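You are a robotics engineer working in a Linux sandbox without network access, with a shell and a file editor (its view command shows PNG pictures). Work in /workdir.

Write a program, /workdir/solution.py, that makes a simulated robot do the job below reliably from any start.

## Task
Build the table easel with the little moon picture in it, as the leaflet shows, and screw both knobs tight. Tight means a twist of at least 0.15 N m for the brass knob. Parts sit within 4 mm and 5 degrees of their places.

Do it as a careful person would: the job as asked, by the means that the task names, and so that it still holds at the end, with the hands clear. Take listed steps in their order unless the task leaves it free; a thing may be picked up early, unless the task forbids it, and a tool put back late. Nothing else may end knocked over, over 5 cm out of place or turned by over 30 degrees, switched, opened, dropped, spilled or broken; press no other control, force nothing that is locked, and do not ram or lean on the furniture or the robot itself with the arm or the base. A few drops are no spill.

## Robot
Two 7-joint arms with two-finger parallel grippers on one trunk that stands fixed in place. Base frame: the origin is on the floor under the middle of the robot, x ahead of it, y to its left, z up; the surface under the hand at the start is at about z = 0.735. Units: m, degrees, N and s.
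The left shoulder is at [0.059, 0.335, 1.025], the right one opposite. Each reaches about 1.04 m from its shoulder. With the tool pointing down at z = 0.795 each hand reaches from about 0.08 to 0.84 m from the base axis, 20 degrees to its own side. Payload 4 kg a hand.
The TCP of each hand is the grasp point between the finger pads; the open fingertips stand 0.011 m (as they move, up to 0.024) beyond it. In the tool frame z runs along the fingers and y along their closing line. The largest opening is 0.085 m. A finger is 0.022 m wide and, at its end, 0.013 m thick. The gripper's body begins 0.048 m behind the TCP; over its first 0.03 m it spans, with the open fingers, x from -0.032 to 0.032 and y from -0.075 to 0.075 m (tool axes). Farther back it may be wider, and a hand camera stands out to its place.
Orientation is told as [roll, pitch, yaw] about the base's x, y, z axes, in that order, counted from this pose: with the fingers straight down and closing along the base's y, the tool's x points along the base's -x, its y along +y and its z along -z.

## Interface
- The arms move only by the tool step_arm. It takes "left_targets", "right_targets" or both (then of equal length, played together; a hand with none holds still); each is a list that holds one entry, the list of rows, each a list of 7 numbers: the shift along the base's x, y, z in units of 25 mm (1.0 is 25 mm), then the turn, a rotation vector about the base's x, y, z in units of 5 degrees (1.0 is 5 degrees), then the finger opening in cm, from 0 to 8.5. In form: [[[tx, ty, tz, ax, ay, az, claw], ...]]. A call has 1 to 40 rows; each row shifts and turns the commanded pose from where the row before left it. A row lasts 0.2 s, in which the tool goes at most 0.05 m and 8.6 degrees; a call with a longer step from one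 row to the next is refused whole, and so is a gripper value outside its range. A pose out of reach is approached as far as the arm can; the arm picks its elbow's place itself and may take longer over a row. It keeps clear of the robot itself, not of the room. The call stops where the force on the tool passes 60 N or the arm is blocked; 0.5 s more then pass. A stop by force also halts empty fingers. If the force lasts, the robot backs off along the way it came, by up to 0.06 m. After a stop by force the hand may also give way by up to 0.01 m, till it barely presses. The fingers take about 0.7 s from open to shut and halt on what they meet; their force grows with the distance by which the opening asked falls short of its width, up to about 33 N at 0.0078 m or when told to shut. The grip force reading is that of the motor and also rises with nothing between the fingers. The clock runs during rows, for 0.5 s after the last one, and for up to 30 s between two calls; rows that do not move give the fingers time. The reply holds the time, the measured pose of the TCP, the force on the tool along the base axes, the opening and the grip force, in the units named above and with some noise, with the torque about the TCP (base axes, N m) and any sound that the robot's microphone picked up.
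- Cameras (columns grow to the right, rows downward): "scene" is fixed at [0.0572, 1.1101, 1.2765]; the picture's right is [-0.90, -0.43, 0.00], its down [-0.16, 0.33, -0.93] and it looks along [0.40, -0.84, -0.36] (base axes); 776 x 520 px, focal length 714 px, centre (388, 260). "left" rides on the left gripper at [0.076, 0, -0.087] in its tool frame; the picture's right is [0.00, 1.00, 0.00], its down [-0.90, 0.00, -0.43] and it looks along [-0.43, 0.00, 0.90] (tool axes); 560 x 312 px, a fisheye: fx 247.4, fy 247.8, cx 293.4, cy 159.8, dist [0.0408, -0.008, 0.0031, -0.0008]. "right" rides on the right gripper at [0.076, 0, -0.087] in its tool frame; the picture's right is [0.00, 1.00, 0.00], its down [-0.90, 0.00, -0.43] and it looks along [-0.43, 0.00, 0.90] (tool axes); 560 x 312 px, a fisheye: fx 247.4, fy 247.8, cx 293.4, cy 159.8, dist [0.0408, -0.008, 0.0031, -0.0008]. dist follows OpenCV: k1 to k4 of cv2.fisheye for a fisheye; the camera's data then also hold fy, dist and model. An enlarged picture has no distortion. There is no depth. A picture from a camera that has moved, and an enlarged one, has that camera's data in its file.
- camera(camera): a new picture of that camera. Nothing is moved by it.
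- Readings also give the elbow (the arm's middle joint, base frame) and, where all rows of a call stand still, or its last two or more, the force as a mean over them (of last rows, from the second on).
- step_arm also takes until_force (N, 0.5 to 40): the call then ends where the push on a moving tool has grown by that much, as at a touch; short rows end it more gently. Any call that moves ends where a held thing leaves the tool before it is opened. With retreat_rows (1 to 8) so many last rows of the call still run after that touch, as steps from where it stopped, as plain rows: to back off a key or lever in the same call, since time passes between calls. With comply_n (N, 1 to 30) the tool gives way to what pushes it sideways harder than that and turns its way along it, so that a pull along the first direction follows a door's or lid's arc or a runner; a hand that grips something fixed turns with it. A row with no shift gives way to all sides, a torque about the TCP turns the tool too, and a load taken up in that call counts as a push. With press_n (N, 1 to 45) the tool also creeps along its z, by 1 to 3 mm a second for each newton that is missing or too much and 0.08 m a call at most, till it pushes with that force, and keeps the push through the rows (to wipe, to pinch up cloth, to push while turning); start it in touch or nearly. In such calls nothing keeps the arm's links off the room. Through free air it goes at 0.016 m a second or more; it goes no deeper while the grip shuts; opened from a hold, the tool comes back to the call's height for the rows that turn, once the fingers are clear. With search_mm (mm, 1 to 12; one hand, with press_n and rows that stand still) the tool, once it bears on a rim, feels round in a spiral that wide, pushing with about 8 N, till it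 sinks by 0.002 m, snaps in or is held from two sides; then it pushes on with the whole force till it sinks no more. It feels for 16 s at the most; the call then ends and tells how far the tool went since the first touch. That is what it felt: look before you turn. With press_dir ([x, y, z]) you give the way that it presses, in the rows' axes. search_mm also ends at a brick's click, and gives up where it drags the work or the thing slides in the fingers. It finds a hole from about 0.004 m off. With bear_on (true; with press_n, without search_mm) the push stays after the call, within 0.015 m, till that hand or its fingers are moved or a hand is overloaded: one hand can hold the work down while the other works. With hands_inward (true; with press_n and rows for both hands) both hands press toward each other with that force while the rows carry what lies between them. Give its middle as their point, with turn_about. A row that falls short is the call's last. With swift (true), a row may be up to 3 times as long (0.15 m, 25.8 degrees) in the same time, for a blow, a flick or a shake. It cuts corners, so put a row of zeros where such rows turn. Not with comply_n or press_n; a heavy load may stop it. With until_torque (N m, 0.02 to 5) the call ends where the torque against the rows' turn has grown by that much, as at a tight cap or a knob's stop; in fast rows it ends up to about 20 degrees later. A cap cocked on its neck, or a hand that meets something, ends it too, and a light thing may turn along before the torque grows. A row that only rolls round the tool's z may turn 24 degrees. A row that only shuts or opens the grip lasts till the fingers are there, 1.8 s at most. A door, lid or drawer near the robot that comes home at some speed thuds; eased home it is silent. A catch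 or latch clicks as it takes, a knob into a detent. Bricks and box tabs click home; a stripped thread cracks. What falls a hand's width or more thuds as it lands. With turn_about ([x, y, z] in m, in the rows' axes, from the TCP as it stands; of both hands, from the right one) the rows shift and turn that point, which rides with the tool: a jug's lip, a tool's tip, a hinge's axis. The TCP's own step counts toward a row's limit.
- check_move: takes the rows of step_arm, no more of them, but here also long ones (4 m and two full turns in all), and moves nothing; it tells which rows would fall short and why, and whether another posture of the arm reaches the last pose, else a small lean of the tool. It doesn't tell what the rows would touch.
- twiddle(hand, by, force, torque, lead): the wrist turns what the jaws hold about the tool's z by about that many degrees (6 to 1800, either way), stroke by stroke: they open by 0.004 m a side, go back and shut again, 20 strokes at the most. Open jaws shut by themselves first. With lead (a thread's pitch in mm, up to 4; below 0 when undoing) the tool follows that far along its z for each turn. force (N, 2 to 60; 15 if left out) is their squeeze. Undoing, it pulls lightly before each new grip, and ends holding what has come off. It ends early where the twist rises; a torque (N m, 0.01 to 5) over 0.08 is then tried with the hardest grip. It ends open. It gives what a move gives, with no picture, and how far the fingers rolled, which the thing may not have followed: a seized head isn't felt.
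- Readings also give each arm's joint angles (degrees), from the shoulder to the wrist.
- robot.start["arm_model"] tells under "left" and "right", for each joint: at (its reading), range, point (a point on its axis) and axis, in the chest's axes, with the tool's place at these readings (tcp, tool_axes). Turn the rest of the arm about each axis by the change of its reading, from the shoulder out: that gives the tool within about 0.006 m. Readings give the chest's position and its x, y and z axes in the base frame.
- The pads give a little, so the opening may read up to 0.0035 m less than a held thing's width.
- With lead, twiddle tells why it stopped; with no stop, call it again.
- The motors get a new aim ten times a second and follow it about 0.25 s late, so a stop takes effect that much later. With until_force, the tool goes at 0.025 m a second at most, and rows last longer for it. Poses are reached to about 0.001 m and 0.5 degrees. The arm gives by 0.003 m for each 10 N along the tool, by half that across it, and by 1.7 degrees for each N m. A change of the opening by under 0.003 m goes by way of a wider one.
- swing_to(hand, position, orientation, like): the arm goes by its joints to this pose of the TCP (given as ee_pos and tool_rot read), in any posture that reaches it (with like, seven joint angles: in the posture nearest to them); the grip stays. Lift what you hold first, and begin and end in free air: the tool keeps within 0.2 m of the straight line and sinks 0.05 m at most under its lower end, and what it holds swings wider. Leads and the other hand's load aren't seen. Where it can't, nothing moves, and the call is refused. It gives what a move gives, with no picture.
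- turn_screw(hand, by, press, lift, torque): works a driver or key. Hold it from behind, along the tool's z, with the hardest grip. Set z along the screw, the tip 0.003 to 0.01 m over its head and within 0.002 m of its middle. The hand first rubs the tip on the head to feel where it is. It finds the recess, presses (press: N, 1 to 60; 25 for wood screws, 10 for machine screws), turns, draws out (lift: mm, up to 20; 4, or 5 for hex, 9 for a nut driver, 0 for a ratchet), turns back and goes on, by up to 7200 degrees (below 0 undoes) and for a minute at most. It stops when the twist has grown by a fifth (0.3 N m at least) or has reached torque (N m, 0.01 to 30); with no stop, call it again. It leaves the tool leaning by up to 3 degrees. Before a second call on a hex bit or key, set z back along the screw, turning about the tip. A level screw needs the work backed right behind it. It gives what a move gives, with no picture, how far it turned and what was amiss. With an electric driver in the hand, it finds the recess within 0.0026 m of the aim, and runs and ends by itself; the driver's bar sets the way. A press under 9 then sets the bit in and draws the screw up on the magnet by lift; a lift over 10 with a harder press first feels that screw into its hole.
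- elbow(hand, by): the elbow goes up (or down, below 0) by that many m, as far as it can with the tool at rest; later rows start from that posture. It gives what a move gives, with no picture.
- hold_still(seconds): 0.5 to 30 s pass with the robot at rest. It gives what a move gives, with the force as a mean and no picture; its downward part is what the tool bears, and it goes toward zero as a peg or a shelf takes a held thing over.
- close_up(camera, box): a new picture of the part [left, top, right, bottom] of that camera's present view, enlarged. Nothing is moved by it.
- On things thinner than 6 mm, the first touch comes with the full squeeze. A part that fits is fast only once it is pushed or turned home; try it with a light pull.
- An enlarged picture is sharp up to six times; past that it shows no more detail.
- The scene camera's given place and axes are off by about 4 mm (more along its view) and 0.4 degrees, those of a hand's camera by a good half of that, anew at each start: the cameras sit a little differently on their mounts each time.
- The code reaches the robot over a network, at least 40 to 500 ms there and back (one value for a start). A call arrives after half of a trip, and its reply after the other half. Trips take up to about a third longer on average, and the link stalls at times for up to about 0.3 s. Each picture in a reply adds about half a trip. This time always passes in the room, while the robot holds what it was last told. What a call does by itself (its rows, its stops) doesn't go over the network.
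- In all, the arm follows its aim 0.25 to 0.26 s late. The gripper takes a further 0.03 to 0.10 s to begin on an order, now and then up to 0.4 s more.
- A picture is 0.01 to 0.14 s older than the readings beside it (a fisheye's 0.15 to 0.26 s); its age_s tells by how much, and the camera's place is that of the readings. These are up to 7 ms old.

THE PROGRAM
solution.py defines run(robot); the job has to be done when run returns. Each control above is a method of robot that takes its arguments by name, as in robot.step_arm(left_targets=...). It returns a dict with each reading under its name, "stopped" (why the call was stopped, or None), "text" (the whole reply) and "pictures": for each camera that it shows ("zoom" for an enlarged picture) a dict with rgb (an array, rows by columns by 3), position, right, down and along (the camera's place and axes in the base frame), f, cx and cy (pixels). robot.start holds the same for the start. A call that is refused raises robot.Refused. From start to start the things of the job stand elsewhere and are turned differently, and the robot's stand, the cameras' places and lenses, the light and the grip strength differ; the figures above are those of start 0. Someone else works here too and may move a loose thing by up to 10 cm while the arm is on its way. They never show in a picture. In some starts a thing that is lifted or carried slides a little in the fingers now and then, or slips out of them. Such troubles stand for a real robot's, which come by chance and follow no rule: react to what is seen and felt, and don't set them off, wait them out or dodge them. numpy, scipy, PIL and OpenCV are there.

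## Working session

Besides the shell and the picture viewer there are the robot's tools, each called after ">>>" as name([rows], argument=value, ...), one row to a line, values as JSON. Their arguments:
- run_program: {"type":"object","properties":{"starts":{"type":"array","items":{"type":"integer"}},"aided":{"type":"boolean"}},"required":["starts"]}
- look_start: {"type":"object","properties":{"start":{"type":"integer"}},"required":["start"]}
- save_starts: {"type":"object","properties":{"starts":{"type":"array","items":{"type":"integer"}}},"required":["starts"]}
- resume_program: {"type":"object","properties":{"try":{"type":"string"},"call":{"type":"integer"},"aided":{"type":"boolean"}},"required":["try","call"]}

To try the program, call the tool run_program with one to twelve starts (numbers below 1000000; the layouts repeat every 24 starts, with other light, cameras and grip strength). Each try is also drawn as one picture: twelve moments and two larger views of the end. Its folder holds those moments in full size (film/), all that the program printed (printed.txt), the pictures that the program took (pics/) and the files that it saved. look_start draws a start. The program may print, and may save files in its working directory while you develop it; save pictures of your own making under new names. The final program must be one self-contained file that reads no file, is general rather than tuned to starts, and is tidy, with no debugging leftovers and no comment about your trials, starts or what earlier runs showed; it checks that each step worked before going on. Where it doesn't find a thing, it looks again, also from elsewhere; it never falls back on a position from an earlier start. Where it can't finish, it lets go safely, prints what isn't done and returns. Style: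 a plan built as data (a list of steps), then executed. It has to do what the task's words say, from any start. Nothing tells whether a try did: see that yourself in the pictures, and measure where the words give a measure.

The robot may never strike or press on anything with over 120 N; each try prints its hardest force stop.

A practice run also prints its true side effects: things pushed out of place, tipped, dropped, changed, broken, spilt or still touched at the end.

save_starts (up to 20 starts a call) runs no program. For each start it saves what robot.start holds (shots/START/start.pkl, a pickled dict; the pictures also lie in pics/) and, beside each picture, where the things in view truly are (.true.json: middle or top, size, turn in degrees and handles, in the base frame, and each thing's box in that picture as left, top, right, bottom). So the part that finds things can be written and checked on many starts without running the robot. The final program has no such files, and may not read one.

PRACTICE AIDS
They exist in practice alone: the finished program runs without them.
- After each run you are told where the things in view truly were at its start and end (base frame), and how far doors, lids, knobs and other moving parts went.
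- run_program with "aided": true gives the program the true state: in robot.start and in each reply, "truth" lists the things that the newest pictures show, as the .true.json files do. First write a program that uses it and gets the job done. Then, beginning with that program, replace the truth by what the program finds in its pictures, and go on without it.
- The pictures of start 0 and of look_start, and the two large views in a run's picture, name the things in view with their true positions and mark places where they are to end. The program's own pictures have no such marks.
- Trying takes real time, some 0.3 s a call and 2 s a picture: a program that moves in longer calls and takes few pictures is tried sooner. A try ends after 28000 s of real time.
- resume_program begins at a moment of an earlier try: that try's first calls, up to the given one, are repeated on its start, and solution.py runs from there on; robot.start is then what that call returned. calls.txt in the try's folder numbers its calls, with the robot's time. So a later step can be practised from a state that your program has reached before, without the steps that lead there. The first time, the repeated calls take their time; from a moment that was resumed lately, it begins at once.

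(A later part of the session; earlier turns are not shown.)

```bash
cd /workdir; cat src/50_handling.py src/60_finding.py
```

```text
# ---------------------------------------------------------------- grips and carrying

Grip = namedtuple('Grip', 'pose width cost')
Move = namedtuple('Move', 'arm part grip rise target way place')
STAND_OFF = shift(z=-0.06)
LIFT = 0.012
GENTLE = 0.007


def pinches(floor, width, spots, turns, leans, low=0.002):
    """Grips in a part's frame. The fingertips end `low` over a floor frame, around a spot (x, y, cost) of it.

    At turn 0 they close along the floor's y, with the camera toward -x; a lean above 0 raises the camera.
    """
    grips = []
    for (x, y, cost), turn, (rank, lean) in itertools.product(spots, turns, enumerate(leans)):
        tip = shift(-np.clip(lean * 0.0003, -0.007, 0.007), 0, low + 0.011 * abs(np.sin(np.radians(lean))))
        pose = floor @ shift(x, y) @ spin(Z, turn) @ tip @ spin(Y, lean) @ DOWN @ shift(z=-fingertip(width))
        grips.append(Grip(pose, width, cost + 0.1 * rank))
    return grips


BOTH_WAYS, ALL_ROUND = (0, 180), range(0, 360, 30)
MIDDLE = [(0, -0.0075, 0), (0.02, -0.0075, 0.2), (-0.02, -0.0075, 0.2)]
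ALONG_MAST = [(0.1, 0, 0), (0.085, 0, 0.15), (0.12, 0, 0.15), (0.14, 0, 0.4), (0.07, 0, 0.5)]
MOUNTING_GRIPS = {
    MAST: pinches(inverse(MAST.rest), 0.014, ALONG_MAST, [180], (-25, -12, 0, 10))
    + pinches(inverse(MAST.rest), 0.014, ALONG_MAST, [0], (25, 12, 0, 40, -10)),
    LEDGE: pinches(shift(z=PLATE), 0.005, [(0, -0.0265, 0)], BOTH_WAYS, (0,), low=0.0006),
    PICTURE: pinches(shift(z=0.086), 0.015, [(0, 0, 0), (0.02, 0, 0.2), (-0.02, 0, 0.2)], BOTH_WAYS, (0, 15, -15)),
    BAR: pinches(np.eye(4), 0.043, MIDDLE, BOTH_WAYS, (0, 15, -15, 30, -30)),
    KNOB: pinches(np.eye(4), 0.0255, [(0, 0, 0)], ALL_ROUND, (0,)),
}
SHIFTING_GRIPS = {
    BASE: pinches(SEAT @ shift(z=-0.027), 0.034, [(0, 0, 0)], BOTH_WAYS, (0, 20, -20)),
    MAST: pinches(inverse(MAST.rest), 0.014, [(0.085, 0, 0), (0.05, 0, 0.3), (0.12, 0, 0.3), (0.02, 0, 0.6)],
                  BOTH_WAYS, (0, 25, -25)),
    LEDGE: pinches(np.eye(4), 0.043, MIDDLE, BOTH_WAYS, (0, 25, -25)),
    HOLDER: (pinches(np.eye(4), 0.08, [(0, -0.029, 0)], [-90], (50, 60))
             + pinches(np.eye(4), 0.08, [(0, -0.029, 0.1)], [90], (-30, -22, -38))),
    BAR: MOUNTING_GRIPS[BAR],
    KNOB: pinches(np.eye(4), 0.0255, [(0, 0, 0)], ALL_ROUND, (0, 20, -20, 35, -35, 50)),
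}


def picking(part_pose, grip, rise):
    pick = part_pose @ grip.pose
    return [pick @ STAND_OFF, pick, shift(*rise) @ pick]


def placing(target, grip, way):
    put = target @ grip.pose
    return [target @ shift(*offset) @ grip.pose for offset in way] + [put, put @ STAND_OFF]


def room_to_open(arm, grip, poses, obstacles):
    """How wide the fingers have room to open at all of these poses; 0 if there is no room or no reach."""
    if all(arm.strain(pose) < np.inf for pose in poses):
        for opening in (min(OPEN, grip.width + 0.018), min(OPEN, grip.width + 0.008)):
            hand = hand_boxes(opening) + finger_boxes(grip.width)
            if all(hand.at(pose).gap(obstacles, 0.01) > 0.4 * MM for pose in poses):
                return opening
    return 0


def holds(work, part, grips, rise):
    """The ways to take hold of a part where it lies, each as (cost, arm, grip, rise)."""
    load, found = work.load(part), []
    for arm in work.arms:
        obstacles = work.obstacles(arm, part)
        for grip in grips:
            picks = picking(part.pose, grip, rise)
            opening = room_to_open(arm, grip, picks, obstacles)
            if opening and hand_boxes(opening).at(grip.pose).gap(load) > 0:
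                cost = (grip.cost + 0.3 * (opening < min(OPEN, grip.width + 0.01)) + max(map(arm.strain, picks))
                        + distance(arm.pose, picks[1]) + angle_between(arm.pose, picks[1]) / 900)
                found.append((cost, arm, grip, rise))
    return found


def choose_move(work, part, ways_to_hold, targets, way, place=None):
    """The easiest way to carry a part to one of the targets, rehearsed from end to end, or None."""
    obstacles, options = {arm: work.obstacles(arm, part) for arm in work.arms}, []
    for (cost, arm, grip, rise), target in itertools.product(ways_to_hold, targets):
        cost += max(map(arm.strain, placing(target, grip, way))) + angle_between(part.pose, target) / 400
        if cost < np.inf:
            options.append((cost, Move(arm, part, grip, rise, target, way, place)))
    roomy = (move for _, move in sorted(options, key=lambda option: option[0])
             if room_to_open(move.arm, move.grip, placing(move.target, move.grip, way), obstacles[move.arm]))
    return first(move for move in itertools.islice(roomy, 16)
                 if rehearse_move(move, work.load(part), obstacles[move.arm]))


def rehearse_move(move, load, obstacles):
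    arm, hand = move.arm, hand_boxes(move.grip.width)
    picks, puts = picking(move.part.pose, move.grip, move.rise), placing(move.target, move.grip, move.way)

    def straight(joints, poses):
        path = [pose for a, b in zip(poses, poses[1:]) for pose in glide(a, b)]
        return rehearse(arm, joints, path, hand, obstacles, 0)

    found = route(arm, arm.pose, arm.joints, picks[0], hand_boxes(OPEN), obstacles + load.at(move.part.pose))
    joints = found and straight(found[1], picks)
    laden = hand + load.at(inverse(move.grip.pose))
    found = joints is not None and route(arm, picks[-1], joints, puts[0], laden, obstacles)
    return bool(found) and straight(found[1], puts) is not None


def free_sites(work, part, turns):
    """Poses on the table where a part would stand clear of everything; near, roomy ones in easy reach first."""
    load, others = work.load(part), work.solids(part) + work.room.at(shift(z=-0.02))
    if work.holder_home is not None and part.shape is not HOLDER:
        others += HOLDER.boxes.at(work.holder_home)
    here, options, taken = part.middle * (1, 1, 0) + TABLE_Z * Z, [], []
    spots = table_grid(((work.edge + 0.03, work.edge + 0.32), (-0.4, 0.45)), 0.02, 0).reshape(-1, 3)
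    for spot, (rank, turn) in itertools.product(spots, enumerate(turns)):
        pose = frame(spot) @ spin(Z, turn) @ frame(-here) @ part.pose
        gap = load.at(pose).gap(others, 0.06)
        if gap > 0.007 and load.at(pose).corners()[..., 0].min() > work.edge + 0.012:
            slack = work.arm_at(spot[1]).slack(frame(spot + 0.12 * Z) @ DOWN)
            cost = np.linalg.norm(spot - here) + 0.02 * rank - 1.5 * gap + 4 * max(0.0, 0.03 - slack)
            options.append((cost, pose))
    for _, pose in sorted(options, key=lambda option: option[0]):
        if all(distance(pose, other) > 0.025 or angle_between(pose, other) > 10 for other in (part.pose, *taken)):
            taken.append(pose)
            yield pose


def choose_carry(work, part, site, ways_to_hold=None):
    """A move that stands a loose part at a site on the table, or None."""
    ways_to_hold = ways_to_hold or holds(work, part, SHIFTING_GRIPS[part.shape], LIFT * Z)
    return choose_move(work, part, ways_to_hold, [site], [LIFT * site[2, :3]])


def choose_shift(work, part, suits, turns=None):
    """A move that stands a loose part at some free site where `suits()` holds, or None."""
    def suitable(site):
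        origin, part.pose = part.pose, site
        verdict, part.pose = suits(), origin
        return verdict

    turns = turns or {KNOB: [0], HOLDER: [0, 15, -15]}.get(part.shape, [0, 45, -45, 90, -90, 180])
    ways_to_hold = holds(work, part, SHIFTING_GRIPS[part.shape], LIFT * Z)
    sites = filter(suitable, itertools.islice(free_sites(work, part, turns), 100)) if ways_to_hold else ()
    return first(choose_carry(work, part, site, ways_to_hold) for site in itertools.islice(sites, 12))


def make_room(work, wanted, bystanders):
    """A move that takes one of these parts out of the way of a wanted move; that move itself if none is in its way."""
    arm, load = wanted.arm, work.load(wanted.part)
    poses = picking(wanted.part.pose, wanted.grip, wanted.rise) + placing(wanted.target, wanted.grip, wanted.way)
    needed = Boxes.join(hand_boxes(OPEN).at(pose) for pose in poses) + load.at(wanted.target)

    def spares(part):
        with work.without([other for other in bystanders if other is not part]):
            obstacles = work.obstacles(arm, wanted.part)
        return (work.load(part).at(part.pose).gap(load.at(wanted.target)) > 0.007
                and room_to_open(arm, wanted.grip, poses, obstacles) and rehearse_move(wanted, load, obstacles))

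    in_the_way = [part for part in bystanders if not spares(part)]
    return first(choose_shift(work, part, lambda: part.boxes().gap(needed) > 0.025 and spares(part))
                 for part in in_the_way) if in_the_way else wanted


def choose_clearing(work, subject, choose):
    """A move that sets aside a part which keeps `choose` from finding a move for the subject, or None."""
    bystanders = sorted((part for part in work.loose() if not subject.rides(part)),
                        key=lambda part: part.boxes().gap(subject.boxes(), 0.3) + 0.2 * (part.shape is HOLDER))
    for count in range(1, len(bystanders) + 1):
        with work.without(bystanders[:count]):
            wanted = choose()
        if wanted:
            return make_room(work, wanted, bystanders[:count])
    return None


def check_loose(work, part, views, spread):
    """Fit a part that is about to be gripped; it counts as lost if it is not about where it was."""
    if part.shape is PICTURE:
        seen = work.refit(part, views, (6, 6, 0.3, 3, 0.1, 4), part.pose, windows=COARSE[1:])
    else:
        seen = work.refit(part, views, spread, windows=COARSE[2:])
    if not seen:
        part.lost = True
        raise Trouble(f'the {part.shape.name} is no longer where it was')


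def pick_up(work, move):
    """Look at the part from near by, grip it and lift it."""
    arm, part, grip = move.arm, move.part, move.grip
    riders = [other for other in work.parts if other.rides(part)]
    work.aim(arm, riders, 0.26, (10, 25, 40), like=part.pose @ grip.pose)
    check_loose(work, part, [work.picture(arm, riders)], (6, 6, 0.05, 0.02, 0.02, 4))
    work.go(arm, part.pose @ grip.pose @ STAND_OFF)
    check_loose(work, part, [work.picture(arm, [part])], (1.5, 1.5, 0.05, 0.02, 0.02, 0.7))
    if part.shape is HOLDER and work.holder_home is None:
        work.holder_home = part.pose
    pick = part.pose @ grip.pose
    opening = room_to_open(arm, grip, [pick], work.obstacles(arm, part))
    if not opening:
        raise Trouble(f'there is no room to grip the {part.shape.name}')
    work.set_claw(arm, opening)
    work.settle(arm, pick @ shift(z=-0.035))
    blocked = work.feel(arm, pick, 6) > 3 * MM
    if not blocked:
        work.set_claw(arm, GENTLE if part.shape is PICTURE else 0.0)
    if blocked or not 0.6 * grip.width < arm.width < grip.width + 2 * MM:
        work.set_claw(arm, opening)
        work.settle(arm, arm.pose @ STAND_OFF)
        part.lost = True
        raise Trouble(f'the fingers did not close on the {part.shape.name}')
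    miss = (inverse(arm.pose) @ pick)[:3, 3] * (1, 0, 1)
    part.origin = part.pose, part.carrier, grip
    part.put(arm.pose @ frame(miss) @ inverse(grip.pose), arm)
    work.gripped[arm] = arm.width
    work.drive(arm, glide(arm.aim, shift(*move.rise) @ arm.aim, step=0.012), rest=0)


def open_and_leave(work, arm, opening):
    """Ease off, open the fingers and draw the hand back."""
    work.drive(arm, [arm.pose], rest=0)
    work.set_claw(arm, opening)
    work.drive(arm, glide(arm.aim, arm.aim @ STAND_OFF, step=0.015))


def release(work, arm, grip, carrier=None):
    opening = room_to_open(arm, grip, [arm.pose], work.obstacles(arm)) or min(OPEN, grip.width + 0.008)
    work.let_go(arm, carrier)
    open_and_leave(work, arm, opening)


def set_down(work, arm, grip, site, height=LIFT, carrier=None):
    """Stand the held part at a site, coming from so high above it."""
    part = work.held(arm)
    put = site @ inverse(part.local)
    work.go(arm, shift(z=height) @ put)
    if not work.feel(arm, shift(z=0.005) @ put, 3):
        work.feel(arm, shift(z=-0.003) @ put, 2, pace=0.001)
    release(work, arm, grip, carrier)
    part.pose = site


def put_back(work, arm):
    """Return the held part to where it was taken from."""
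    site, carrier, grip = work.held(arm).origin
    set_down(work, arm, grip, site, 0.04 if carrier else LIFT, carrier)


def carry(work, move):
    pick_up(work, move)
    set_down(work, move.arm, move.grip, move.target)


# ---------------------------------------------------------------- finding the parts

KIT = (BASE, PICTURE, LEDGE, BAR, MAST, MAST, KNOB, KNOB)
MORE_SPOTS = ((0.25, 0.1), (0.25, 0.35), (0.05, 0.15), (0.1, -0.15), (0.1, -0.42), (0.3, 0.22), (0.12, 0.5))


def look_down(work, x, y, lean=0):
    """A wide picture of the table around a point, which is given from the table's front edge."""
    arm = work.arm_at(y)
    work.go(arm, arm.within_reach(viewpoint(np.array([work.edge + x, y, TABLE_Z]), 0.43, 0, lean, 180)))
    return work.picture(arm)


def find_table(work):
    """Find the table's front edge and the leaflet that stands on it."""
    views = []
    for x, y, yaw in ((0.55, 0.22, 90), (0.5, 0.25, 180)):
        for arm in work.arms:
            work.go(arm, viewpoint(np.array([x, y * arm.side, TABLE_Z]), 0.45, 0, 0, yaw * arm.side))
        views += [work.picture(arm) for arm in work.arms]
    table = best_fit(TABLE, [on_table(x, 0, 0) for x in np.arange(0.2, 0.7, 0.015)], views, Boxes(), 3.5,
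                     spread=(20, 0.01, 0.01, 0.01, 0.01, 0.3))
    if table is None:
        raise Trouble('the edge of the table is not in sight')
    work.edge = table[0, 3]
    for arm in work.arms:
        arm.park = viewpoint(np.array([work.edge + 0.15, 0.28 * arm.side, TABLE_Z]), 0.45, -45 * arm.side, 12, 180)
        work.park(arm)
    work.views = views + [work.picture(arm) for arm in work.arms]
    guesses = [on_table(work.edge + x, y, -90) for x in (0.21, 0.235) for y in np.arange(-0.45, 0.15, 0.02)]
    leaflet = best_fit(LEAFLET, guesses, work.views, Boxes(), 3.5, spread=(20, 20, 0.05, 0.02, 0.02, 3))
    if leaflet is None:
        raise Trouble('the leaflet is not in sight')
    work.leaflet = LEAFLET.boxes.at(leaflet)
    work.room = TABLE.boxes.at(on_table(work.edge, 0, 0)) + work.leaflet.grown(0.004)


def search_table(work, shape, views, part=None, tolerance=0.6):
    """Find a thing in the views; if it is not there, look from other places too."""
    for spot in (None, *MORE_SPOTS):
        if spot:
            views.append(look_down(work, *spot, lean=10))
        pose = search(shape, views, work.screens(part), work.area, tolerance)
        if pose is not None:
            return pose
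    raise Trouble(f'the {shape.name} is not in sight')


def calibrate(work, base, views):
    """Find how each camera sits on its hand, from near views of the base."""
    for arm in work.arms:
        for yaw, lean, azimuth in ((180, 15, 0), (90, 25, -90), (250, 10, -45)):
            work.go(arm, arm.within_reach(viewpoint(base.middle, 0.24, azimuth * arm.side, lean, yaw * arm.side)))
            views = views + [work.picture(arm, [base])]
        work.park(arm)
    base.pose = fit(BASE, base.pose, views, work.leaflet, windows=(8, 6, 4, 3, 2, 1, 1), calibrate=True)
    if min(support(BASE, base.pose, [view], work.leaflet)[1] for view in views[-6:]) < ENOUGH_EDGES:
        raise Trouble('the base did not stay in its place')


def find_holder(work, views):
    """Fit the holder that the picture stands in."""
    picture = work.one(PICTURE)
    holder = Part(HOLDER, picture.pose @ inverse(PICTURE.rest))
    work.parts = [part for part in work.parts if part.shape is not HOLDER] + [holder]
    work.refit(holder, views, (3, 3, 0.05, 0.02, 0.02, 1), windows=FINE)
    picture.put(picture.pose, holder)


def find_parts(work):
    """Find every part of the kit, and note where other things stand."""
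    views, work.views, work.parts = work.views, [], []
    for x, ys in ((0.16, (0.62, 0.42, 0.08)), (0.12, (-0.08, -0.42))):
        views += [look_down(work, x, y) for y in ys]
        work.park(work.arm_at(ys[0]))
    for shape in KIT:
        work.parts.append(Part(shape, search_table(work, shape, views, tolerance=3.5 if shape is BASE else 0.6)))
        if shape is BASE:
            calibrate(work, work.one(BASE), views)
        if shape is PICTURE:
            find_holder(work, views)
    work.room += clutter(views, work.solids() + work.leaflet, ((work.edge + 0.005, work.edge + 0.435), (-0.8, 0.9)))


def has_moved(work, part, views):
    """Whether the views show the place of a loose part, but not the part."""
    screens, core = work.screens(part), apply(part.pose, part.shape.core)
    in_sight = max(view.shows(core, screens).mean() for view in views) > 0.7
    return in_sight and support(part.shape, part.pose, views, screens, 2.0)[1] < 0.9 * ENOUGH_EDGES


def review(work):
    """Get ready for a move: find the parts that are not where they were, and park the hands, empty."""
    idle = [arm for arm in work.arms if not work.held(arm)]
    for arm in idle:
        work.park(arm)
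    views = [work.picture(arm) for arm in idle]
    for part in work.parts:
        if part.place is None and part.carrier not in work.arms and part.shape is not HOLDER and not work.mounted(part):
            part.lost = part.lost or has_moved(work, part, views)
    for part in work.parts:
        if part.lost:
            part.pose, part.lost = search_table(work, work.whole(part), views, part), False
            if part.shape is PICTURE:
                find_holder(work, views)
    for arm in work.arms:
        if work.held(arm):
            put_back(work, arm)
        work.park(arm)
```

```bash
cd /workdir; cat src/70_mounting.py src/80_plan.py
```

```text
# ---------------------------------------------------------------- mounting

Fitting = namedtuple('Fitting', 'shape places settling turns way entry rise')
SAG = shift(z=-SOCKET_DEPTH / 2) @ spin(X, -0.65) @ shift(z=SOCKET_DEPTH / 2)
SHOULDER = MAST_LENGTH - SOCKET_DEPTH
THREAD = 0.005
FITTINGS = (
    Fitting(MAST, [shift(x, 0, -SOCKET_DEPTH) for x in MAST_X], SAG, (0, 90, 180, 270),
            [(0, 0, 0.075), (0, 0, 0.048)], SOCKET_DEPTH, 0.04),
    Fitting(LEDGE, [shift(y=0.0008)], np.eye(4), [0], [(0, 0, 0.175), (0, 0, 0.157)], SHOULDER, 0.04),
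    Fitting(PICTURE, [SAG @ shift(0, -0.015, PLATE)], shift(y=0.0005), [0],
            [(0, -0.03, 0.04), (0, -0.005, 0.02)], 0.006, 0.045),
    Fitting(BAR, [SAG @ shift(z=SHOULDER - 0.006)], shift(y=0.0008), [0],
            [(0, 0, 0.06), (0, 0, 0.038)], STUD_LENGTH, 0.04),
    Fitting(KNOB, [SAG @ shift(x, 0, SHOULDER + PLATE) for x in MAST_X], shift(z=THREAD), ALL_ROUND,
            [(0, 0, 0.045), (0, 0, 0.022)], STUD_LENGTH - PLATE, 0.04),
)
NUDGED = (2, 2, 0.05, 0.02, 0.02, 1.5)
IN_HAND = (2, 0.8, 2, 0.5, 2, 0.5)
SLIPS = [shift(x * MM, 0, z * MM) @ spin(Y, turn) for x, z, turn in (
    (0, 0, 0), (8, 0, 0), (-8, 0, 0), (0, 7, 0), (0, 0, 8), (0, 0, -8))]


def targets(fitting, base_pose, place):
    return [base_pose @ SEAT @ place @ spin(Z, turn) for turn in fitting.turns]


def workable(work, spare):
    """Whether, with the base where it is, each part can be brought to its place with so much reach to spare."""
    base_pose = work.one(BASE).pose
    built = BASE.boxes.at(base_pose)

    def can_put(arm, fitting, place):
        standing = work.room + built + (work.one(PICTURE).boxes() if fitting.shape in (MAST, LEDGE) else Boxes())
        puts = ((grip, placing(target, grip, fitting.way)) for grip in MOUNTING_GRIPS[fitting.shape]
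                for target in targets(fitting, base_pose, place))
        return any(min(map(arm.slack, poses)) > spare and room_to_open(arm, grip, poses, standing)
                   for grip, poses in puts)

    for fitting in FITTINGS:
        spots = [part.middle for part in work.all(fitting.shape)]
        arms = [arm for arm in work.arms if all(arm.slack(frame(spot) @ DOWN) > 0.02 for spot in spots)]
        arms = arms or [work.arm_at(np.mean(spots, axis=0)[1])]
        for place in far_first(fitting.places, base_pose, arms[0]):
            if not any(can_put(arm, fitting, place) for arm in arms):
                return False
            built += fitting.shape.boxes.at(base_pose @ SEAT @ place)
    return True


def far_first(places, base_pose, arm):
    return sorted(places, key=lambda place: -distance(base_pose @ place, frame(arm.shoulder)))


def choose_mounting(work, fitting, part):
    """A move that takes a loose part to a free place on the easel, or None."""
    base, taken = work.one(BASE), [other.place for other in work.all(fitting.shape)]
    places = [place for place in fitting.places if not any(place is other for other in taken)]
    ways_to_hold = holds(work, part, MOUNTING_GRIPS[part.shape], fitting.rise * Z)
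    return first(choose_move(work, part, ways_to_hold, targets(fitting, base.pose, place), fitting.way, place)
                 for place in far_first(places, base.pose, work.arm_at(part.middle[1])))


def choose_staging(work, fitting, part):
    """A move that sets a part, or the holder with it, where it can be mounted from; or None."""
    def suits():
        handy = work.arm_at(part.middle[1]).slack(frame(part.middle + 0.08 * Z) @ DOWN) > 0.015
        return handy and choose_mounting(work, fitting, part)

    return choose_shift(work, part.carrier or part, suits)


def see_easel(work, views, spread):
    return work.refit(work.one(BASE), views, spread, windows=COARSE if spread is ON_TABLE else COARSE[2:])


def sits(work, part, in_base, views):
    """Whether the views show a part at this pose on the easel."""
    base = work.one(BASE)
    work.refit(base, views, (4, 4, 0.05, 0.02, 0.02, 3), windows=COARSE[1:])
    target, tilt = base.pose @ in_base, 0.02 if part.shape is KNOB else 2
    pose = best_fit(part.shape, [target, part.pose], views, work.screens(part), 1.0,
                    spread=(2, 2, 3, tilt, tilt, tilt), pivot=target @ frame(part.shape.middle), windows=COARSE[2:])
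    return (pose is not None and angle_between(pose, target) < 4
            and distance(pose @ frame(part.shape.middle), target @ frame(part.shape.middle)) < 3.5 * MM)


class Insertion:
    """A held part on its way into its place, with the other hand's camera watching."""

    def __init__(self, work, fitting, move):
        self.work, self.fitting, self.move = work, fitting, move
        self.arm, self.part, self.watcher, self.base = move.arm, move.part, work.other(move.arm), work.one(BASE)
        self.in_base = inverse(self.base.pose) @ move.target
        self.settled = SEAT @ fitting.settling @ inverse(SEAT) @ self.in_base

    def tool_at(self, *offset):
        """The tool's pose that holds the part at an offset from its place."""
        return self.base.pose @ self.in_base @ shift(*offset) @ inverse(self.part.local)

    @property
    def height(self):
        """How high the part is over its place."""
        return (inverse(self.base.pose @ self.in_base) @ self.part.pose)[2, 3]

    def tool_over(self, height):
        """The tool's pose after a straight move along the way in, till the part is so high over its place."""
        up = self.move.target[:3, 2]
        return shift(*up * (height - self.height + (self.arm.pose - self.arm.aim)[:3, 3] @ up)) @ self.arm.aim

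    def watch(self, merit=None):
        """A picture of the part and the easel; with a merit, from a new place that is good by it."""
        subjects = [self.part, self.base]
        if merit:
            put = self.base.pose @ self.in_base @ self.move.grip.pose
            swept = Boxes.join(hand_boxes(OPEN).at(pose) for pose in (put, put @ STAND_OFF))
            self.work.aim(self.watcher, subjects, 0.33, (35, 50, 65), merit, keep_off=swept, aside=0.12)
        return self.work.picture(self.watcher, subjects)

    def watch_across(self, view):
        return self.watch(lambda sight: -1.5 * abs(sight @ view.pose[:3, 2]))

    def line_up(self):
        """Bring the part just over its place, measuring the easel and how the part sits in the fingers."""
        work, arm, part = self.work, self.arm, self.part
        watched = self.watch(lambda sight: 0.5 * abs(sight @ arm.pose[:3, 1]))
        self.measure([work.picture(arm, [part]), watched], ON_TABLE)
        work.settle(arm, self.tool_at(*self.fitting.way[0]))
        work.settle(arm, self.tool_at(*self.fitting.way[1]))
        views = [work.picture(arm, [part]), self.watch()]
        self.measure(views + [self.watch_across(views[-1])], NUDGED)
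        work.settle(arm, self.tool_at(*self.fitting.way[1]))

    def measure(self, views, spread):
        """Fit the easel and the held part; where one is not plain to see, look from elsewhere."""
        for again in (True, True, False):
            self.base.lost = not see_easel(self.work, views, spread)
            if not self.base.lost and self.measure_grip(views):
                return
            if again:
                views = [views[0], *views[2:], self.watch_across(views[-1])]
        raise Trouble(f'the {(self.base if self.base.lost else self.part).shape.name} is not plain to see')

    def measure_grip(self, views):
        if self.part.shape is KNOB:
            self.work.refit(self.part, views, (2, 0.4, 0.5, 0.02, 0.02, 0.02), self.arm.pose, windows=FINE)
            return True
        return self.work.refit(self.part, views, IN_HAND, self.arm.pose, SLIPS, COARSE[2:])

    def push_home(self):
        """Slide the part down to its place, feeling round where it catches on a rim; True once it is there."""
        work, arm, entry = self.work, self.arm, self.fitting.entry
        axes, down = arm.aim[:3, :3], (-self.move.target[:3, 2]).tolist()
        stages = (entry + 0.003, 4, 0.005), (max(entry - 0.006, 0.002), 3, 0.001), (0.002, 8, 0.004), (0.002, 8, 0.004)
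        for height, force, pace in stages:
            if self.height > height + 2 * MM and work.feel(arm, self.tool_over(height), force, pace) > MM:
                caught = self.height
                work.drive(arm, [arm.aim], rest=2, press_n=10, press_dir=down, search_mm=3)
                if self.height > max(caught - 0.012, 0.003):
                    return False
                work.drive(arm, glide(arm.aim, frame(arm.aim[:3, 3], axes), angle=1.5))
        if self.height < 5 * MM:
            work.drive(arm, [arm.aim], rest=7, press_n=10, press_dir=down)
        return abs(self.height) < 5 * MM

    def start_thread(self):
        """Set the knob on its stud and give it a first turn; True if it went on."""
        work, arm, entry = self.work, self.arm, self.fitting.entry
        work.park(self.watcher)
        roll(work, arm, -STROKE - arm.wrist, until_torque=0.3)
        above = apply(self.base.pose @ self.in_base, (entry + 0.003) * Z)
        work.settle(arm, shift(*above - self.part.pose[:3, 3]) @ arm.pose)
        if work.feel(arm, self.tool_over(0), 3, pace=0.0007) > entry - 0.002:
            work.drive(arm, [arm.aim], rest=2, press_n=8, search_mm=3)
        if self.height > entry - MM:
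            return False
        work.drive(arm, [arm.aim @ shift(z=0.8 * MM)])
        roll(work, arm, STROKE - arm.wrist, until_torque=0.1)
        return True

    def carry_out(self):
        work, arm, part = self.work, self.arm, self.part
        work.go(arm, self.tool_at(*self.fitting.way[0]))
        for _ in range(3):
            self.line_up()
            if self.start_thread() if part.shape is KNOB else self.push_home():
                break
            work.settle(arm, self.tool_over(self.fitting.way[1][2]))
            work.settle(arm, self.tool_at(*self.fitting.way[0]))
        else:
            raise Trouble(f'the {part.shape.name} does not go in')
        release(work, arm, self.move.grip, self.base)
        confirm(work, arm, part, self.settled, [self.watch()] if part.shape is not KNOB else [])
        part.place = self.move.place


def confirm(work, arm, part, in_base, views):
    """See that a part which the hand has just let go of sits on the easel, looking from several places."""
    base = work.one(BASE)
    for leans in (None, (45, 60), (25,)):
        if leans:
            work.aim(arm, [part, base], 0.3, leans, lambda sight: -abs(sight @ views[-1].pose[:3, 2]))
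        views = views + [work.picture(arm, [part, base])]
        if sits(work, part, in_base, views):
            part.local = in_base
            return
    part.put(part.pose, None)
    part.lost = True
    raise Trouble(f'the {part.shape.name} does not sit in its place')


# ---------------------------------------------------------------- the knobs

STROKE = 145
TIGHT = 0.24


def roll(work, arm, angle, **options):
    """Turn the hand about its own axis; returns why it was stopped, if it was."""
    angles = np.linspace(0, angle, 2 + int(abs(angle) / 10))[1:]
    return work.drive(arm, [arm.aim @ spin(Z, a) for a in angles], rest=0, **options)


def regrip(work, arm, seated, wrist):
    """Let go of the knob, turn the last joint back to an angle and grip again, well above the bar."""
    work.drive(arm, [arm.pose], rest=0)
    work.set_claw(arm, 0.036)
    if arm.has_sunk(arm.joints):
        work.order(arm, 'elbow', arm.aim, hand=arm.name, by=0.4)
    if arm.wrist > wrist + 20:
        roll(work, arm, wrist - arm.wrist, until_torque=0.3)
    arm.claw = 0.0
    work.drive(arm, [arm.aim @ shift(z=(inverse(arm.aim) @ seated)[2, 3] - 0.004)], rest=2)
    if arm.width < 0.02:
        raise Trouble('the knob is not between the fingers')


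def tighten(work, arm, seated):
    """Turn a knob on in small steps, pressing so that the easel cannot turn along; True once it is tight."""
    for _ in range(4):
        regrip(work, arm, seated, 0)
        work.drive(arm, [arm.aim], rest=5, press_n=10)
        twists = [0.0]
        while (inverse(arm.pose) @ seated)[2, 3] > 0 and arm.wrist < 120:
            roll(work, arm, 8 if twists[-1] < 0.12 else 4, press_n=10)
            twists.append(-arm.torque @ arm.pose[:3, 2])
            if min(twists[-2:]) > TIGHT:
                return True
        if len(twists) > 6 and np.mean(twists[-4:]) < 0.07:
            break
    return False


def run_down(work, arm, seated):
    """Turn a knob down its thread, stroke by stroke, till it is tight."""
    for stroke in range(1, 19):
        regrip(work, arm, seated, -STROKE)
        if roll(work, arm, STROKE - arm.wrist, until_torque=0.1) or stroke % 9 == 0:
            if tighten(work, arm, seated):
                return
    raise Trouble('the knob does not come tight')


# ---------------------------------------------------------------- the steps

def attempt(action, *arguments):
    try:
        action(*arguments)
    except Trouble as trouble:
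        print(f'  {trouble}')


def next_move(work, subject, choose):
    """The move that `choose` finds; if there is none, one that clears the way for it."""
    move = choose() or choose_clearing(work, subject, choose)
    if not move:
        for arm in work.arms:
            work.lower_elbow(arm)
        move = choose() or choose_clearing(work, subject, choose)
    if not move:
        raise Trouble(f'there is no way to move the {subject.shape.name}')
    return move


def place_base(work):
    """Turn and shift the base to where the arms can build on it."""
    review(work)
    base = work.one(BASE)
    yaw = heading(base.pose[:3, 0])
    turns = [wrap(90 - yaw), 0, wrap(-90 - yaw)]
    carry(work, next_move(work, base, lambda: choose_shift(work, base, lambda: workable(work, 0.015), turns)))


def mount(work, fitting):
    """Put one loose part of a kind in its place, or make a move that prepares for it."""
    def loose():
        return sorted((part for part in work.all(fitting.shape) if part.place is None), key=lambda part: part.middle[0])

    def choose():
        return first(way(work, fitting, part) for way in (choose_mounting, choose_staging) for part in loose())

    review(work)
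    move = next_move(work, loose()[0], choose)
    if move.place is None:
        return carry(work, move)
    pick_up(work, move)
    Insertion(work, fitting, move).carry_out()


def screw_tight(work):
    """Take hold of a knob that sits loosely on its stud, and screw it tight."""
    review(work)
    base, knob = work.one(BASE), next(part for part in work.all(KNOB) if part.place is not None and not part.tight)
    ways_to_hold = holds(work, knob, MOUNTING_GRIPS[KNOB], 0 * Z)
    if not ways_to_hold:
        raise Trouble('the knob is out of reach')
    _, arm, grip, _ = min(ways_to_hold, key=lambda way: way[0])
    work.aim(arm, [knob, base], 0.3, (30, 45), like=knob.pose @ grip.pose)
    views = [work.picture(arm, [base])]
    if not see_easel(work, views, ON_TABLE):
        base.lost = True
        raise Trouble('the easel is no longer where it was')
    work.go(arm, knob.pose @ grip.pose @ STAND_OFF)
    see_easel(work, views + [work.picture(arm, [base])], NUDGED)
    in_base = knob.local @ shift(z=-THREAD)
    work.set_claw(arm, 0.045)
    try:
        work.settle(arm, knob.pose @ grip.pose @ shift(z=-0.03))
        if work.feel(arm, knob.pose @ grip.pose, 6) > 3 * MM:
            raise Trouble('the fingers do not get round the knob')
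        run_down(work, arm, base.pose @ in_base @ grip.pose)
    finally:
        open_and_leave(work, arm, 0.045)
    confirm(work, arm, knob, in_base, [])
    knob.tight = True


def return_holder(work):
    review(work)
    holder = work.one(HOLDER)
    sites = [shift(-nearer) @ work.holder_home for nearer in (0, 0.012, 0.024)]
    carry(work, next_move(work, holder, lambda: first(choose_carry(work, holder, site) for site in sites)))


def lower_and_let_go(work, arm):
    """Lower the held part till it rests on something, and open the fingers."""
    work.feel(arm, shift(z=TABLE_Z - arm.pose[2, 3]) @ arm.pose, 3)
    release(work, arm, work.held(arm).origin[2])


def clear_hands(work):
    """Put down whatever is held and park both hands."""
    for arm in work.arms:
        for way_down in (put_back, lower_and_let_go):
            if work.held(arm):
                attempt(way_down, work, arm)
        if arm.park is not None:
            attempt(work.park, arm)


# ---------------------------------------------------------------- the plan

def in_place(shape, count):
    return lambda work: sum(part.place is not None for part in work.all(shape)) >= count


def knobs_tight(count):
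    return lambda work: sum(part.tight for part in work.parts) >= count


def parts_are_found(work):
    return len(work.parts) > len(KIT)


def base_is_set(work):
    return parts_are_found(work) and (work.mounted(work.one(BASE)) or workable(work, 0.008))


def holder_is_home(work):
    home = work.holder_home
    return home is None or all(holder.carrier is None and distance(holder.pose, home) < 0.035
                               and angle_between(holder.pose, home) < 18 for holder in work.all(HOLDER))


Step = namedtuple('Step', 'words action arguments done')
MASTS, LEDGES, PICTURES, BARS, KNOBS = FITTINGS
MOST_TRIES = 8
PLAN = [
    Step('find the table', find_table, (), lambda work: len(work.leaflet.poses) > 0),
    Step('find the parts', find_parts, (), parts_are_found),
    Step('set the base within reach', place_base, (), base_is_set),
    Step('put in the first mast', mount, (MASTS,), in_place(MAST, 1)),
    Step('put in the second mast', mount, (MASTS,), in_place(MAST, 2)),
    Step('slide the ledge down the masts', mount, (LEDGES,), in_place(LEDGE, 1)),
    Step('stand the picture on the ledge', mount, (PICTURES,), in_place(PICTURE, 1)),
    Step('put the top bar on the studs', mount, (BARS,), in_place(BAR, 1)),
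    Step('put the first knob on its stud', mount, (KNOBS,), in_place(KNOB, 1)),
    Step('screw the first knob tight', screw_tight, (), knobs_tight(1)),
    Step('put the second knob on its stud', mount, (KNOBS,), in_place(KNOB, 2)),
    Step('screw the second knob tight', screw_tight, (), knobs_tight(2)),
    Step('put the picture holder back', return_holder, (), holder_is_home),
]


def run(robot):
    """Work at the first step of the plan that is not done, till all are or one has been tried too often."""
    work, tries = Workplace(robot), Counter()
    while (step := first(step for step in PLAN if not step.done(work))) and tries[step.words] < MOST_TRIES:
        print(step.words)
        tries[step.words] += 1
        attempt(step.action, work, *step.arguments)
    clear_hands(work)
    if step:
        print('not done:', '; '.join(later.words for later in PLAN[PLAN.index(step):]
                                     if later is step or not later.done(work)))
```

```bash
cd /workdir; cat dev/tail.py dev/kin.py dev/rl.py dev/kall.sh dev/tr.sh; ls dev runs
```

```text
# ================= development wrapper =================
import pickle, sys, time, traceback, io, glob, os, warnings
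warnings.filterwarnings('ignore', message='Gimbal')
_RESUME = None  # (run folder, checkpoint name)
_run = run
class _P(pickle.Pickler):
    def persistent_id(s, o):
        if isinstance(o, Shape): return ('shape', o.name)
        if isinstance(o, _Log): return ('robot',)
        if isinstance(o, np.ndarray) and o.shape == (4, 4):
            for i, f in enumerate(FITTINGS):
                for j, p in enumerate(f.places):
                    if p is o: return ('place', i, j)
        if isinstance(o, (Part, Arm, Workplace, Boxes, View)): return None
    def reducer_override(s, o):
        return NotImplemented
class _U(pickle.Unpickler):
    def find_class(s, m, n):
        return globals()[n] if n in ('Part', 'Arm', 'Workplace', 'Boxes', 'View', 'Grip', 'Move') else super().find_class(m, n)
    def persistent_load(s, p):
        if p[0] == 'shape': return next(v for v in globals().values() if isinstance(v, Shape) and v.name == p[1])
        if p[0] == 'robot': return _state['robot']
        return FITTINGS[p[1]].places[p[2]]
_state = {}
def _note(*a):
    with open('trace.txt', 'a') as f: print(*a, file=f)
def _fmt(pose):
    return '(%.1f %.1f %.1f | %.1f %.1f %.1f)' % (*(pose[:3, 3] * 1e3), *Rotation.from_matrix(pose[:3, :3]).as_euler('xyz', degrees=True))
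class _Log:
    def __init__(s, robot, start=None, n=0):
        s.r, s.start, s.Refused, s.n, s.clock, s.truth = robot, start or robot.start, robot.Refused, n, 0, None
    def __getattr__(s, name):
        def call(**k):
            s.n += 1
            who = '/'.join(f.name for f in traceback.extract_stack()[-7:-1] if f.name not in ('order', 'call', '<lambda>', 'run', '_run', 'wrapped'))
            try: r = getattr(s.r, name)(**k)
            except s.Refused as e:
                _note(s.n, name, 'REFUSED', e, who); raise
            s.clock = r.get('clock', s.clock)
            opts = {a: (np.round(v, 3).tolist() if not isinstance(v, str) else v) for a, v in k.items() if 'targets' not in a}
            line = ''
            for h in ('left', 'right'):
                if (h + '_targets' in k or k.get('hand') == h) and h + '_ee_pos' in r:
                    line += ' %s n%d p%s r%s F%s T%s w%.1f' % (h[0].upper(), len(k.get(h + '_targets', [[]])[0]), np.round(np.array(r[h + '_ee_pos']) * 1e3, 1).tolist(), r[h + '_tool_rot'], r[h + '_ft_force'], r[h + '_wrist_torque'], r[h + '_gripper_width'] * 1e3)
            extra = [l for l in r['text'].split('\n') if not l.startswith(("left_", "right_", "clock", "chest", "truth", "stopped")) and 'joints allow' not in l and 'as far as the arm can: row 1' not in l and l.strip()] if name not in ('close_up', 'camera') else ''
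            _note(s.n, 't%.1f' % s.clock, name, opts or '', line, 'STOP[%s]' % r['stopped'].replace('the force on the tool changed by as much as was asked', 'touch').replace('; the commanded pose now lies on the row\'s line, as far along as the tool got', '').replace('stopped in ', '').replace('; the commanded pose is now the measured one', '') if r.get('stopped') else '', str(extra)[:400] if extra else '', '<%s>' % who)
            if name in ('close_up', 'camera') and r.get('truth'):
                s.truth = r['truth']
                with open('truth.pkl', 'ab') as f: pickle.dump((s.n, r['truth']), f)
            return r
        return call
_refit = Workplace.refit
def wrapped(self, part, views, *a, **k):
    before = part.pose
    ok = _refit(self, part, views, *a, **k)
    sh = [round(float(support(self.whole(part), part.pose, [v], self.screens(part))[1]), 2) for v in views[-4:]]
    _note('   refit', part.shape.name, ok, _fmt(part.pose), 'moved', _fmt(inverse(before) @ part.pose), sh)
    with open('fits.pkl', 'ab') as f:
        pickle.dump(dict(n=self.robot.n, name=part.shape.name, ok=ok, before=before, pose=part.pose, views=[(v.n, v.mount.copy(), v.blockers.poses, v.blockers.halves) for v in views],
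                         parts=[(p.shape.name, p.pose) for p in self.parts], k=self.parts.index(part) if part in self.parts else -1), f)
    return ok
Workplace.refit = wrapped
_picture = Workplace.picture
def _pic(self, arm, *a, **k):
    v = _picture(self, arm, *a, **k); v.n = self.robot.n
    with open('view%d.pkl' % v.n, 'wb') as f:
        pickle.dump(dict(n=v.n, arm=arm.name, given=v.given, focal=v.focal, centre=v.centre, jpg=cv2.imencode('.jpg', _state['rgb'], [cv2.IMWRITE_JPEG_QUALITY, 97, cv2.IMWRITE_JPEG_SAMPLING_FACTOR, cv2.IMWRITE_JPEG_SAMPLING_FACTOR_444])[1], blockers=(v.blockers.poses, v.blockers.halves), mount=arm.mount.copy(),
                         parts=[(p.shape.name, p.pose) for p in self.parts]), f)
    return v
Workplace.picture = _pic
_vinit = View.__init__
def _vi(self, picture, *a):
    _state['rgb'] = picture['rgb']; _vinit(self, picture, *a)
View.__init__ = _vi
_sits = sits
def sits(work, part, in_base, views):
    ok = _sits(work, part, in_base, views)
    target, tilt = work.one(BASE).pose @ in_base, 0.02 if part.shape is KNOB else 2
    pose = fit(part.shape, target, views, work.screens(part), spread=(2, 2, 3, tilt, tilt, tilt), pivot=target @ frame(part.shape.middle), windows=COARSE[2:])
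    _note('   sits', part.shape.name, ok, _fmt(inverse(target @ frame(part.shape.middle)) @ pose @ frame(part.shape.middle)), [round(float(support(part.shape, pose, [v], work.screens(part), 1.0)[1]), 2) for v in views])
    return ok
_pick_up = pick_up
def pick_up(work, move):
    _note('   MOVE', move.part.shape.name, move.arm.name, 'grip', _fmt(move.grip.pose), 'from', _fmt(move.part.pose), 'to', _fmt(move.target), 'mount' if move.place is not None else 'SHIFT')
    return _pick_up(work, move)
def _checkpointed(k, step):
    def action(work, *a):
        _note('==', k, step.words, 'call', work.robot.n, 'cpu%.0f' % time.process_time())
        try:
            state = dict(work.__dict__); state.pop('views', None)
            sys.modules.setdefault(Part.__module__, type(sys)('m')).__dict__.update({c.__name__: c for c in (Part, Arm, Workplace, Boxes, View, Grip, Move)})
            with open('cp%d.pkl' % work.robot.n, 'wb') as f: _P(f).dump((k, state, work.robot.start))
        except Exception as e: _note('no checkpoint', repr(e))
        try: return step.action(work, *a)
        except Trouble as e:
            _note('!! TROUBLE', e, '/'.join(f.name for f in traceback.extract_tb(e.__traceback__)[1:])); raise
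        finally:
            for p in work.parts: _note('     ', p.shape.name, _fmt(p.pose), 'placed' if p.place is not None else '', 'lost' if p.lost else '')
    return step._replace(action=action)
def run(robot):
    global PLAN, Workplace
    np.set_printoptions(suppress=True, linewidth=200, precision=3)
    steps = [_checkpointed(k, s) for k, s in enumerate(PLAN)]
    log = _state['robot'] = _Log(robot)
    if _RESUME:
        with open('%s/cp%d.pkl' % _RESUME, 'rb') as f: _, state, log.start = _U(f).load()
        log.n = _RESUME[1]
        def init(self, robot): self.__dict__.update(state); self.views = []; _FIX(self)
        Workplace.__init__ = init
    PLAN[:] = steps[:_LAST]
    if _EXP:
        def exp(work):
            r = work.robot.hold_still(seconds=0.5)
            for a in work.arms: a.read(r); a.aim = a.pose; a.claw = min(OPEN, a.width)
            _state['done'] = True; _EXP(work)
        PLAN[:] = [Step('experiment', exp, (), lambda w: 'done' in _state)]
    try: _run(log)
    except Exception:
        print(sys.exc_info()[1], '/'.join('%s:%d' % (f.name, f.lineno) for f in traceback.extract_tb(sys.exc_info()[2])[3:]))
    _note('END t', log.clock, 'calls', log.n, 'cpu', time.process_time())
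_LAST = None
_FIX = lambda work: None
_EXP = None
import lib
from lib import *
from ds import *
import traceback,os
G=lib.__dict__
def layout(s):
    T={}
    for f in glob.glob(f'/workdir/shots/{s}/pics/*.true.json'):
        for t in json.load(open(f))['things']: T[(t['name'],tuple(t['centre']))]=t
    if s in STARTS:
        for t in load(s)[1]:
            if not any(k[0]==t['name'] and np.linalg.norm(np.subtract(k[1],t['centre']))<.01 for k in T): T[(t['name'],tuple(t['centre']))]=t
    return list(T.values())
NM={'easel base':(BASE,(0,.016,0)),'little moon picture':(PICTURE,(0,0,0)),'easel ledge':(LEDGE,(0,-.0075,0)),'easel top bar':(BAR,(0,-.0075,0)),'easel mast':(MAST,(0,0,.09)),'brass knob':(KNOB,(0,0,0))}
class Fake:
    class Refused(Exception): pass
    def __init__(s,start):
        s.start=start; s.arms={n:Arm(n,start) for n in('left','right')}; s.clock=0; s.swings=s.elbows=0; s.want=0.014
    def reply(s):
        r={'stopped':None,'text':''}
        for n,a in s.arms.items():
            r.update({n+'_ee_pos':a.pose[:3,3],n+'_tool_rot':Rotation.from_matrix((a.pose@DOWN)[:3,:3]).as_euler('xyz',degrees=True),n+'_joint angles':a.joints,n+'_gripper_width':a.width,n+'_ft_force':np.zeros(3),n+'_wrist_torque':np.zeros(3)})
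        return r
    def step_arm(s,left_targets=None,right_targets=None,**o):
        for n,t in(('left',left_targets),('right',right_targets)):
            if not t: continue
            a=s.arms[n]; assert len(t[0])<=40
            for r in t[0]:
                assert np.linalg.norm(r[:3])<=2 and np.linalg.norm(r[3:6])*5<=(24 if abs(unit(np.array(r[3:6]))@a.pose[:3,2])>.9999 else 8.6),r
                g=frame(a.pose[:3,3]+np.array(r[:3])*.025,rodrigues(np.radians(r[3:6])*5)@a.pose[:3,:3])
                a.joints=a.step(a.joints,g)
                if (a.joints<a.limits[:,0]-2).any() or (a.joints>a.limits[:,1]+2).any() or a.slack(g)<-.003: print('   !! falls short',n,a.joints.round(),round(a.slack(g),3))
                a.pose=g; a.width=max(r[6]/100,s.want if r[6]<=0.71 else 0); s.clock+=.2
        s.clock+=.8; return s.reply()
    def swing_to(s,hand,position,orientation,like):
        a=s.arms[hand]; a.joints=np.array(like); a.pose=frame(position,Rotation.from_euler('xyz',orientation,degrees=True).as_matrix())@DOWN
        for g in glide(a.forward(a.joints)[0],a.pose,step=.01,angle=2): a.joints=a.step(a.joints,g)
        if os.environ.get('V'): print(hand,a.joints.round(),round(a.droop(a.joints)))
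        pass; s.swings+=1; s.clock+=3; return s.reply()
    def elbow(s,hand,by):
        a=s.arms[hand]
        if by<0:
            z=a.forward(a.joints)[2][3,2]+by; goal=a.forward(a.joints)[0]; sg=-a.side*int(os.environ.get('SIDE',1))
            while a.forward(a.joints)[2][3,2]>z:
                _,axes,points=a.forward(a.joints); sp=3*np.linalg.svd(np.hstack([cross(axes,goal[:3,3]-points),axes]).T)[2][-1]
                a.joints=a.step(a.joints,goal,max(sp,-sp,key=lambda w:sg*a.droop(a.joints+w)))
            if hand=='left': s.work.note.append('LOW%d'%a.droop(a.joints))
        else: a.joints=a.lifted(a.joints)
        s.clock+=2; s.elbows+=1; return s.reply()
    def twiddle(s,**k): s.clock+=10; return s.reply()
class DV:
    def __init__(s,arm): s.pose=arm.pose@HAND_CAMERA
    def shows(s,p,b): return np.ones(len(p))
def setup(work,T,jig=None):
    leaf=[t for t in T if t['name']=='leaflet'][0]; work.edge=0.3065+round((leaf['centre'][0]-.32-.3065)/.05)*.05
    work.leaflet=LEAFLET.boxes.at(on_table(leaf['centre'][0]-.095,leaf['centre'][1],leaf['yaw']))
    work.room=TABLE.boxes.at(on_table(work.edge,0,0))+work.leaflet.grown(.004)
    for t in T:
        c=t['centre']
        if t['name'] in NM:
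            sh,off=NM[t['name']]; work.parts.append(Part(sh,on_table(c[0],c[1],t['yaw']+(90 if sh is MAST else 0))@sh.rest@shift(*-np.array(off))))
        elif 'foot_top_z' in t and t['name'] not in('leaflet','picture holder'):
            work.room+=Boxes([on_table(c[0],c[1],t['yaw'])],[(t['size'][0]/2+.012,t['size'][1]/2+.012,t['foot_top_z'][1]-TABLE_Z+.02)])
    if jig: jig(work)
    find_holder(work,[])
    for arm in work.arms:
        work.go(arm,viewpoint(np.array([0.55,0.22*arm.side,TABLE_Z]),0.45,0,0,90*arm.side)); work.go(arm,viewpoint(np.array([0.5,0.25*arm.side,TABLE_Z]),0.45,0,0,180))
    for arm in work.arms:
        arm.park=G['park_pose'](work,arm) if 'park_pose' in G else viewpoint(np.array([work.edge+0.15,0.28*arm.side,TABLE_Z]),0.45,-45*arm.side,12,180); work.park(arm)
Workplace.picture=lambda self,arm,subjects=():DV(arm)
Workplace.refit=lambda self,*a,**k:True
G['support']=lambda *a,**k:(1,1)
G['confirm']=lambda work,arm,part,in_base,views:setattr(part,'local',in_base)
G['has_moved']=lambda *a:False
def _rd(work,arm,seated):
    for k in range(2): regrip(work,arm,seated,-STROKE); roll(work,arm,STROKE-arm.wrist)
G['run_down']=_rd
_pick=pick_up
def pick(work,move):
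    work.robot.want=move.grip.width; part=move.part
    p=part.pose@move.grip.pose; q=move.target@move.grip.pose
    work.note.append('%s:%s%d/%d'%(part.shape.name.split()[-1][:3],move.arm.name[0].upper(),np.degrees(np.arccos(-p[2,2].clip(-1,1))),np.degrees(np.arccos(-q[2,2].clip(-1,1))))+('' if move.place is not None else '*(%d,%d,%d)'%(*(move.target-part.pose)[:2,3]*1e3,angle_between(move.target,part.pose))))
    return _pick(work,move)
G['pick_up']=pick
_feel=Workplace.feel
def feel(self,arm,goal,force,pace=.005,**o):
    if pace==.0007: goal=goal@shift(z=-.006)
    return _feel(self,arm,goal,force,pace,**o)
Workplace.feel=feel
def sim(s,jig=None):
    r=Fake(pickle.load(open(f'/workdir/shots/{s}/start.pkl','rb'))); work=r.work=Workplace(r); work.note=[]; t0=time.time(); res='ok'; n=0
    try:
        setup(work,layout(s),jig)
        while (st:=first(st for st in PLAN if not st.done(work))):
            n+=1; st.action(work,*st.arguments)
            if n>22: raise Trouble('loop')
        clear_hands(work)
    except Exception as e: res='FAIL %s <%s>'%(e,'/'.join(f.name for f in traceback.extract_tb(e.__traceback__)[1:]))
    print(s,res,' '.join(work.note),'sw%d el%d t%d cpu%d'%(r.swings,r.elbows,r.clock,time.time()-t0),flush=True); return work
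if __name__=='__main__':
    for s in map(int,sys.argv[1:]): sim(s)
"""load real-run logs"""
from lib import *
import lib,io,os,warnings
warnings.filterwarnings('ignore', message='Gimbal')
class U(pickle.Unpickler):
    def find_class(s,m,n): return lib.__dict__[n] if n in('Part','Arm','Workplace','Boxes','View','Grip','Move') else super().find_class(m,n)
    def persistent_load(s,p):
        if p[0]=='shape': return next(v for v in lib.__dict__.values() if isinstance(v,Shape) and v.name==p[1])
        if p[0]=='robot': return None
        return FITTINGS[p[1]].places[p[2]]
def rundir(r): return glob.glob(f'/workdir/runs/{r}')[0] if '_' in r else None
def checkpoint(r,n):
    k,state,start=U(open(f'/workdir/runs/{r}/cp{n}.pkl','rb')).load(); w=Workplace.__new__(Workplace); w.__dict__.update(state); w.start=start; return w
def records(r,name):
    out=[]
    with open(f'/workdir/runs/{r}/{name}.pkl','rb') as f:
        try:
            while True: out.append(pickle.load(f))
        except EOFError: return out
SH={v.name:v for v in lib.__dict__.values() if isinstance(v,Shape)}
def mkview(d,mount=None):
    g=d['given']; v=View(dict(rgb=cv2.imdecode(d['jpg'],1),position=g[:3,3],right=g[:3,0],down=g[:3,1],along=g[:3,2],f=d['focal'],cx=d['centre'][0]+.5,cy=d['centre'][1]+.5),d['mount'] if mount is None else mount,Boxes(*d['blockers'])); v.n=d['n']; v.arm=d['arm']; v.parts=d['parts']; return v
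def views(r):
    if os.path.exists(f'/workdir/runs/{r}/views.pkl'): return {d['n']:d for d in records(r,'views')}
    return {d['n']:d for d in (pickle.load(open(f,'rb')) for f in glob.glob(f'/workdir/runs/{r}/view*.pkl'))}
def fmt(pose): return '(%.1f %.1f %.1f | %.1f %.1f %.1f)' % (*(pose[:3, 3] * 1e3), *Rotation.from_matrix(pose[:3, :3]).as_euler('xyz', degrees=True))
#!/bin/bash
export OMP_NUM_THREADS=1 OPENBLAS_NUM_THREADS=1
cd /workdir/dev; echo "${@:2}" | tr ' ' '\n' | xargs -P2 -I{} timeout 150 python3 $1 {} 2>&1 | cut -c1-330
#!/bin/bash
# tr.sh run from to : compact trace
awk -v a=$2 -v b=$3 '/^[0-9]/{n=$1} n>=a&&n<=b' /workdir/runs/$1/trace.txt | grep -v close_up | sed -E "s/\[\"(left|right) joints allow[^\"]*\"(\]|, )//; s/step_arm +//; s/travel\/drive/tr/; s/\/drive>/>/; s/<.*\/([a-z_]+\/[a-z_]+)>/<\1>/; s/, / /g; s/'//g" | cut -c1-${4:-200}
dev:
ds.py
e1.py
e2.py
e3.py
e4.py
e5.py
iktest.py
kall.sh
kin.py
lay.py
lib.py
meas.py
meas2.py
meas3.py
mont.py
p1.pkl
ph.py
plan_view.py
prof.py
rl.py
show.py
sub.py
t1.py
t2.py
t3.py
t4.py
t5.py
t6.py
t7.py
t8.py
t9.py
tail.py
tr.sh
tw.py
v1.py
v1b.py
v2.py
v3.py
v4.py
w6.py
why.py
why2.py
whyh.py
xlib.py

runs:
002_start0
003_start0
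004_start0
005_start0
006_start0
007_start0
008_start7
008_start8
009_start1
009_start11
009_start12
009_start13
009_start15
009_start17
009_start19
009_start2
009_start3
009_start4
009_start5
009_start6
010_start19
010_start4
011_start1
012_start1
013_start11
013_start7
014_start7
015_start7
016_start11
016_start7
017_start11
018_start11
019_start11
020_start11
021_start11
022_start11
023_start11
024_start11
025_start27
025_start28
025_start31
025_start35
026_start24
026_start25
026_start26
026_start29
026_start30
026_start32
026_start36
026_start37
026_start39
026_start41
026_start43
026_start51
```

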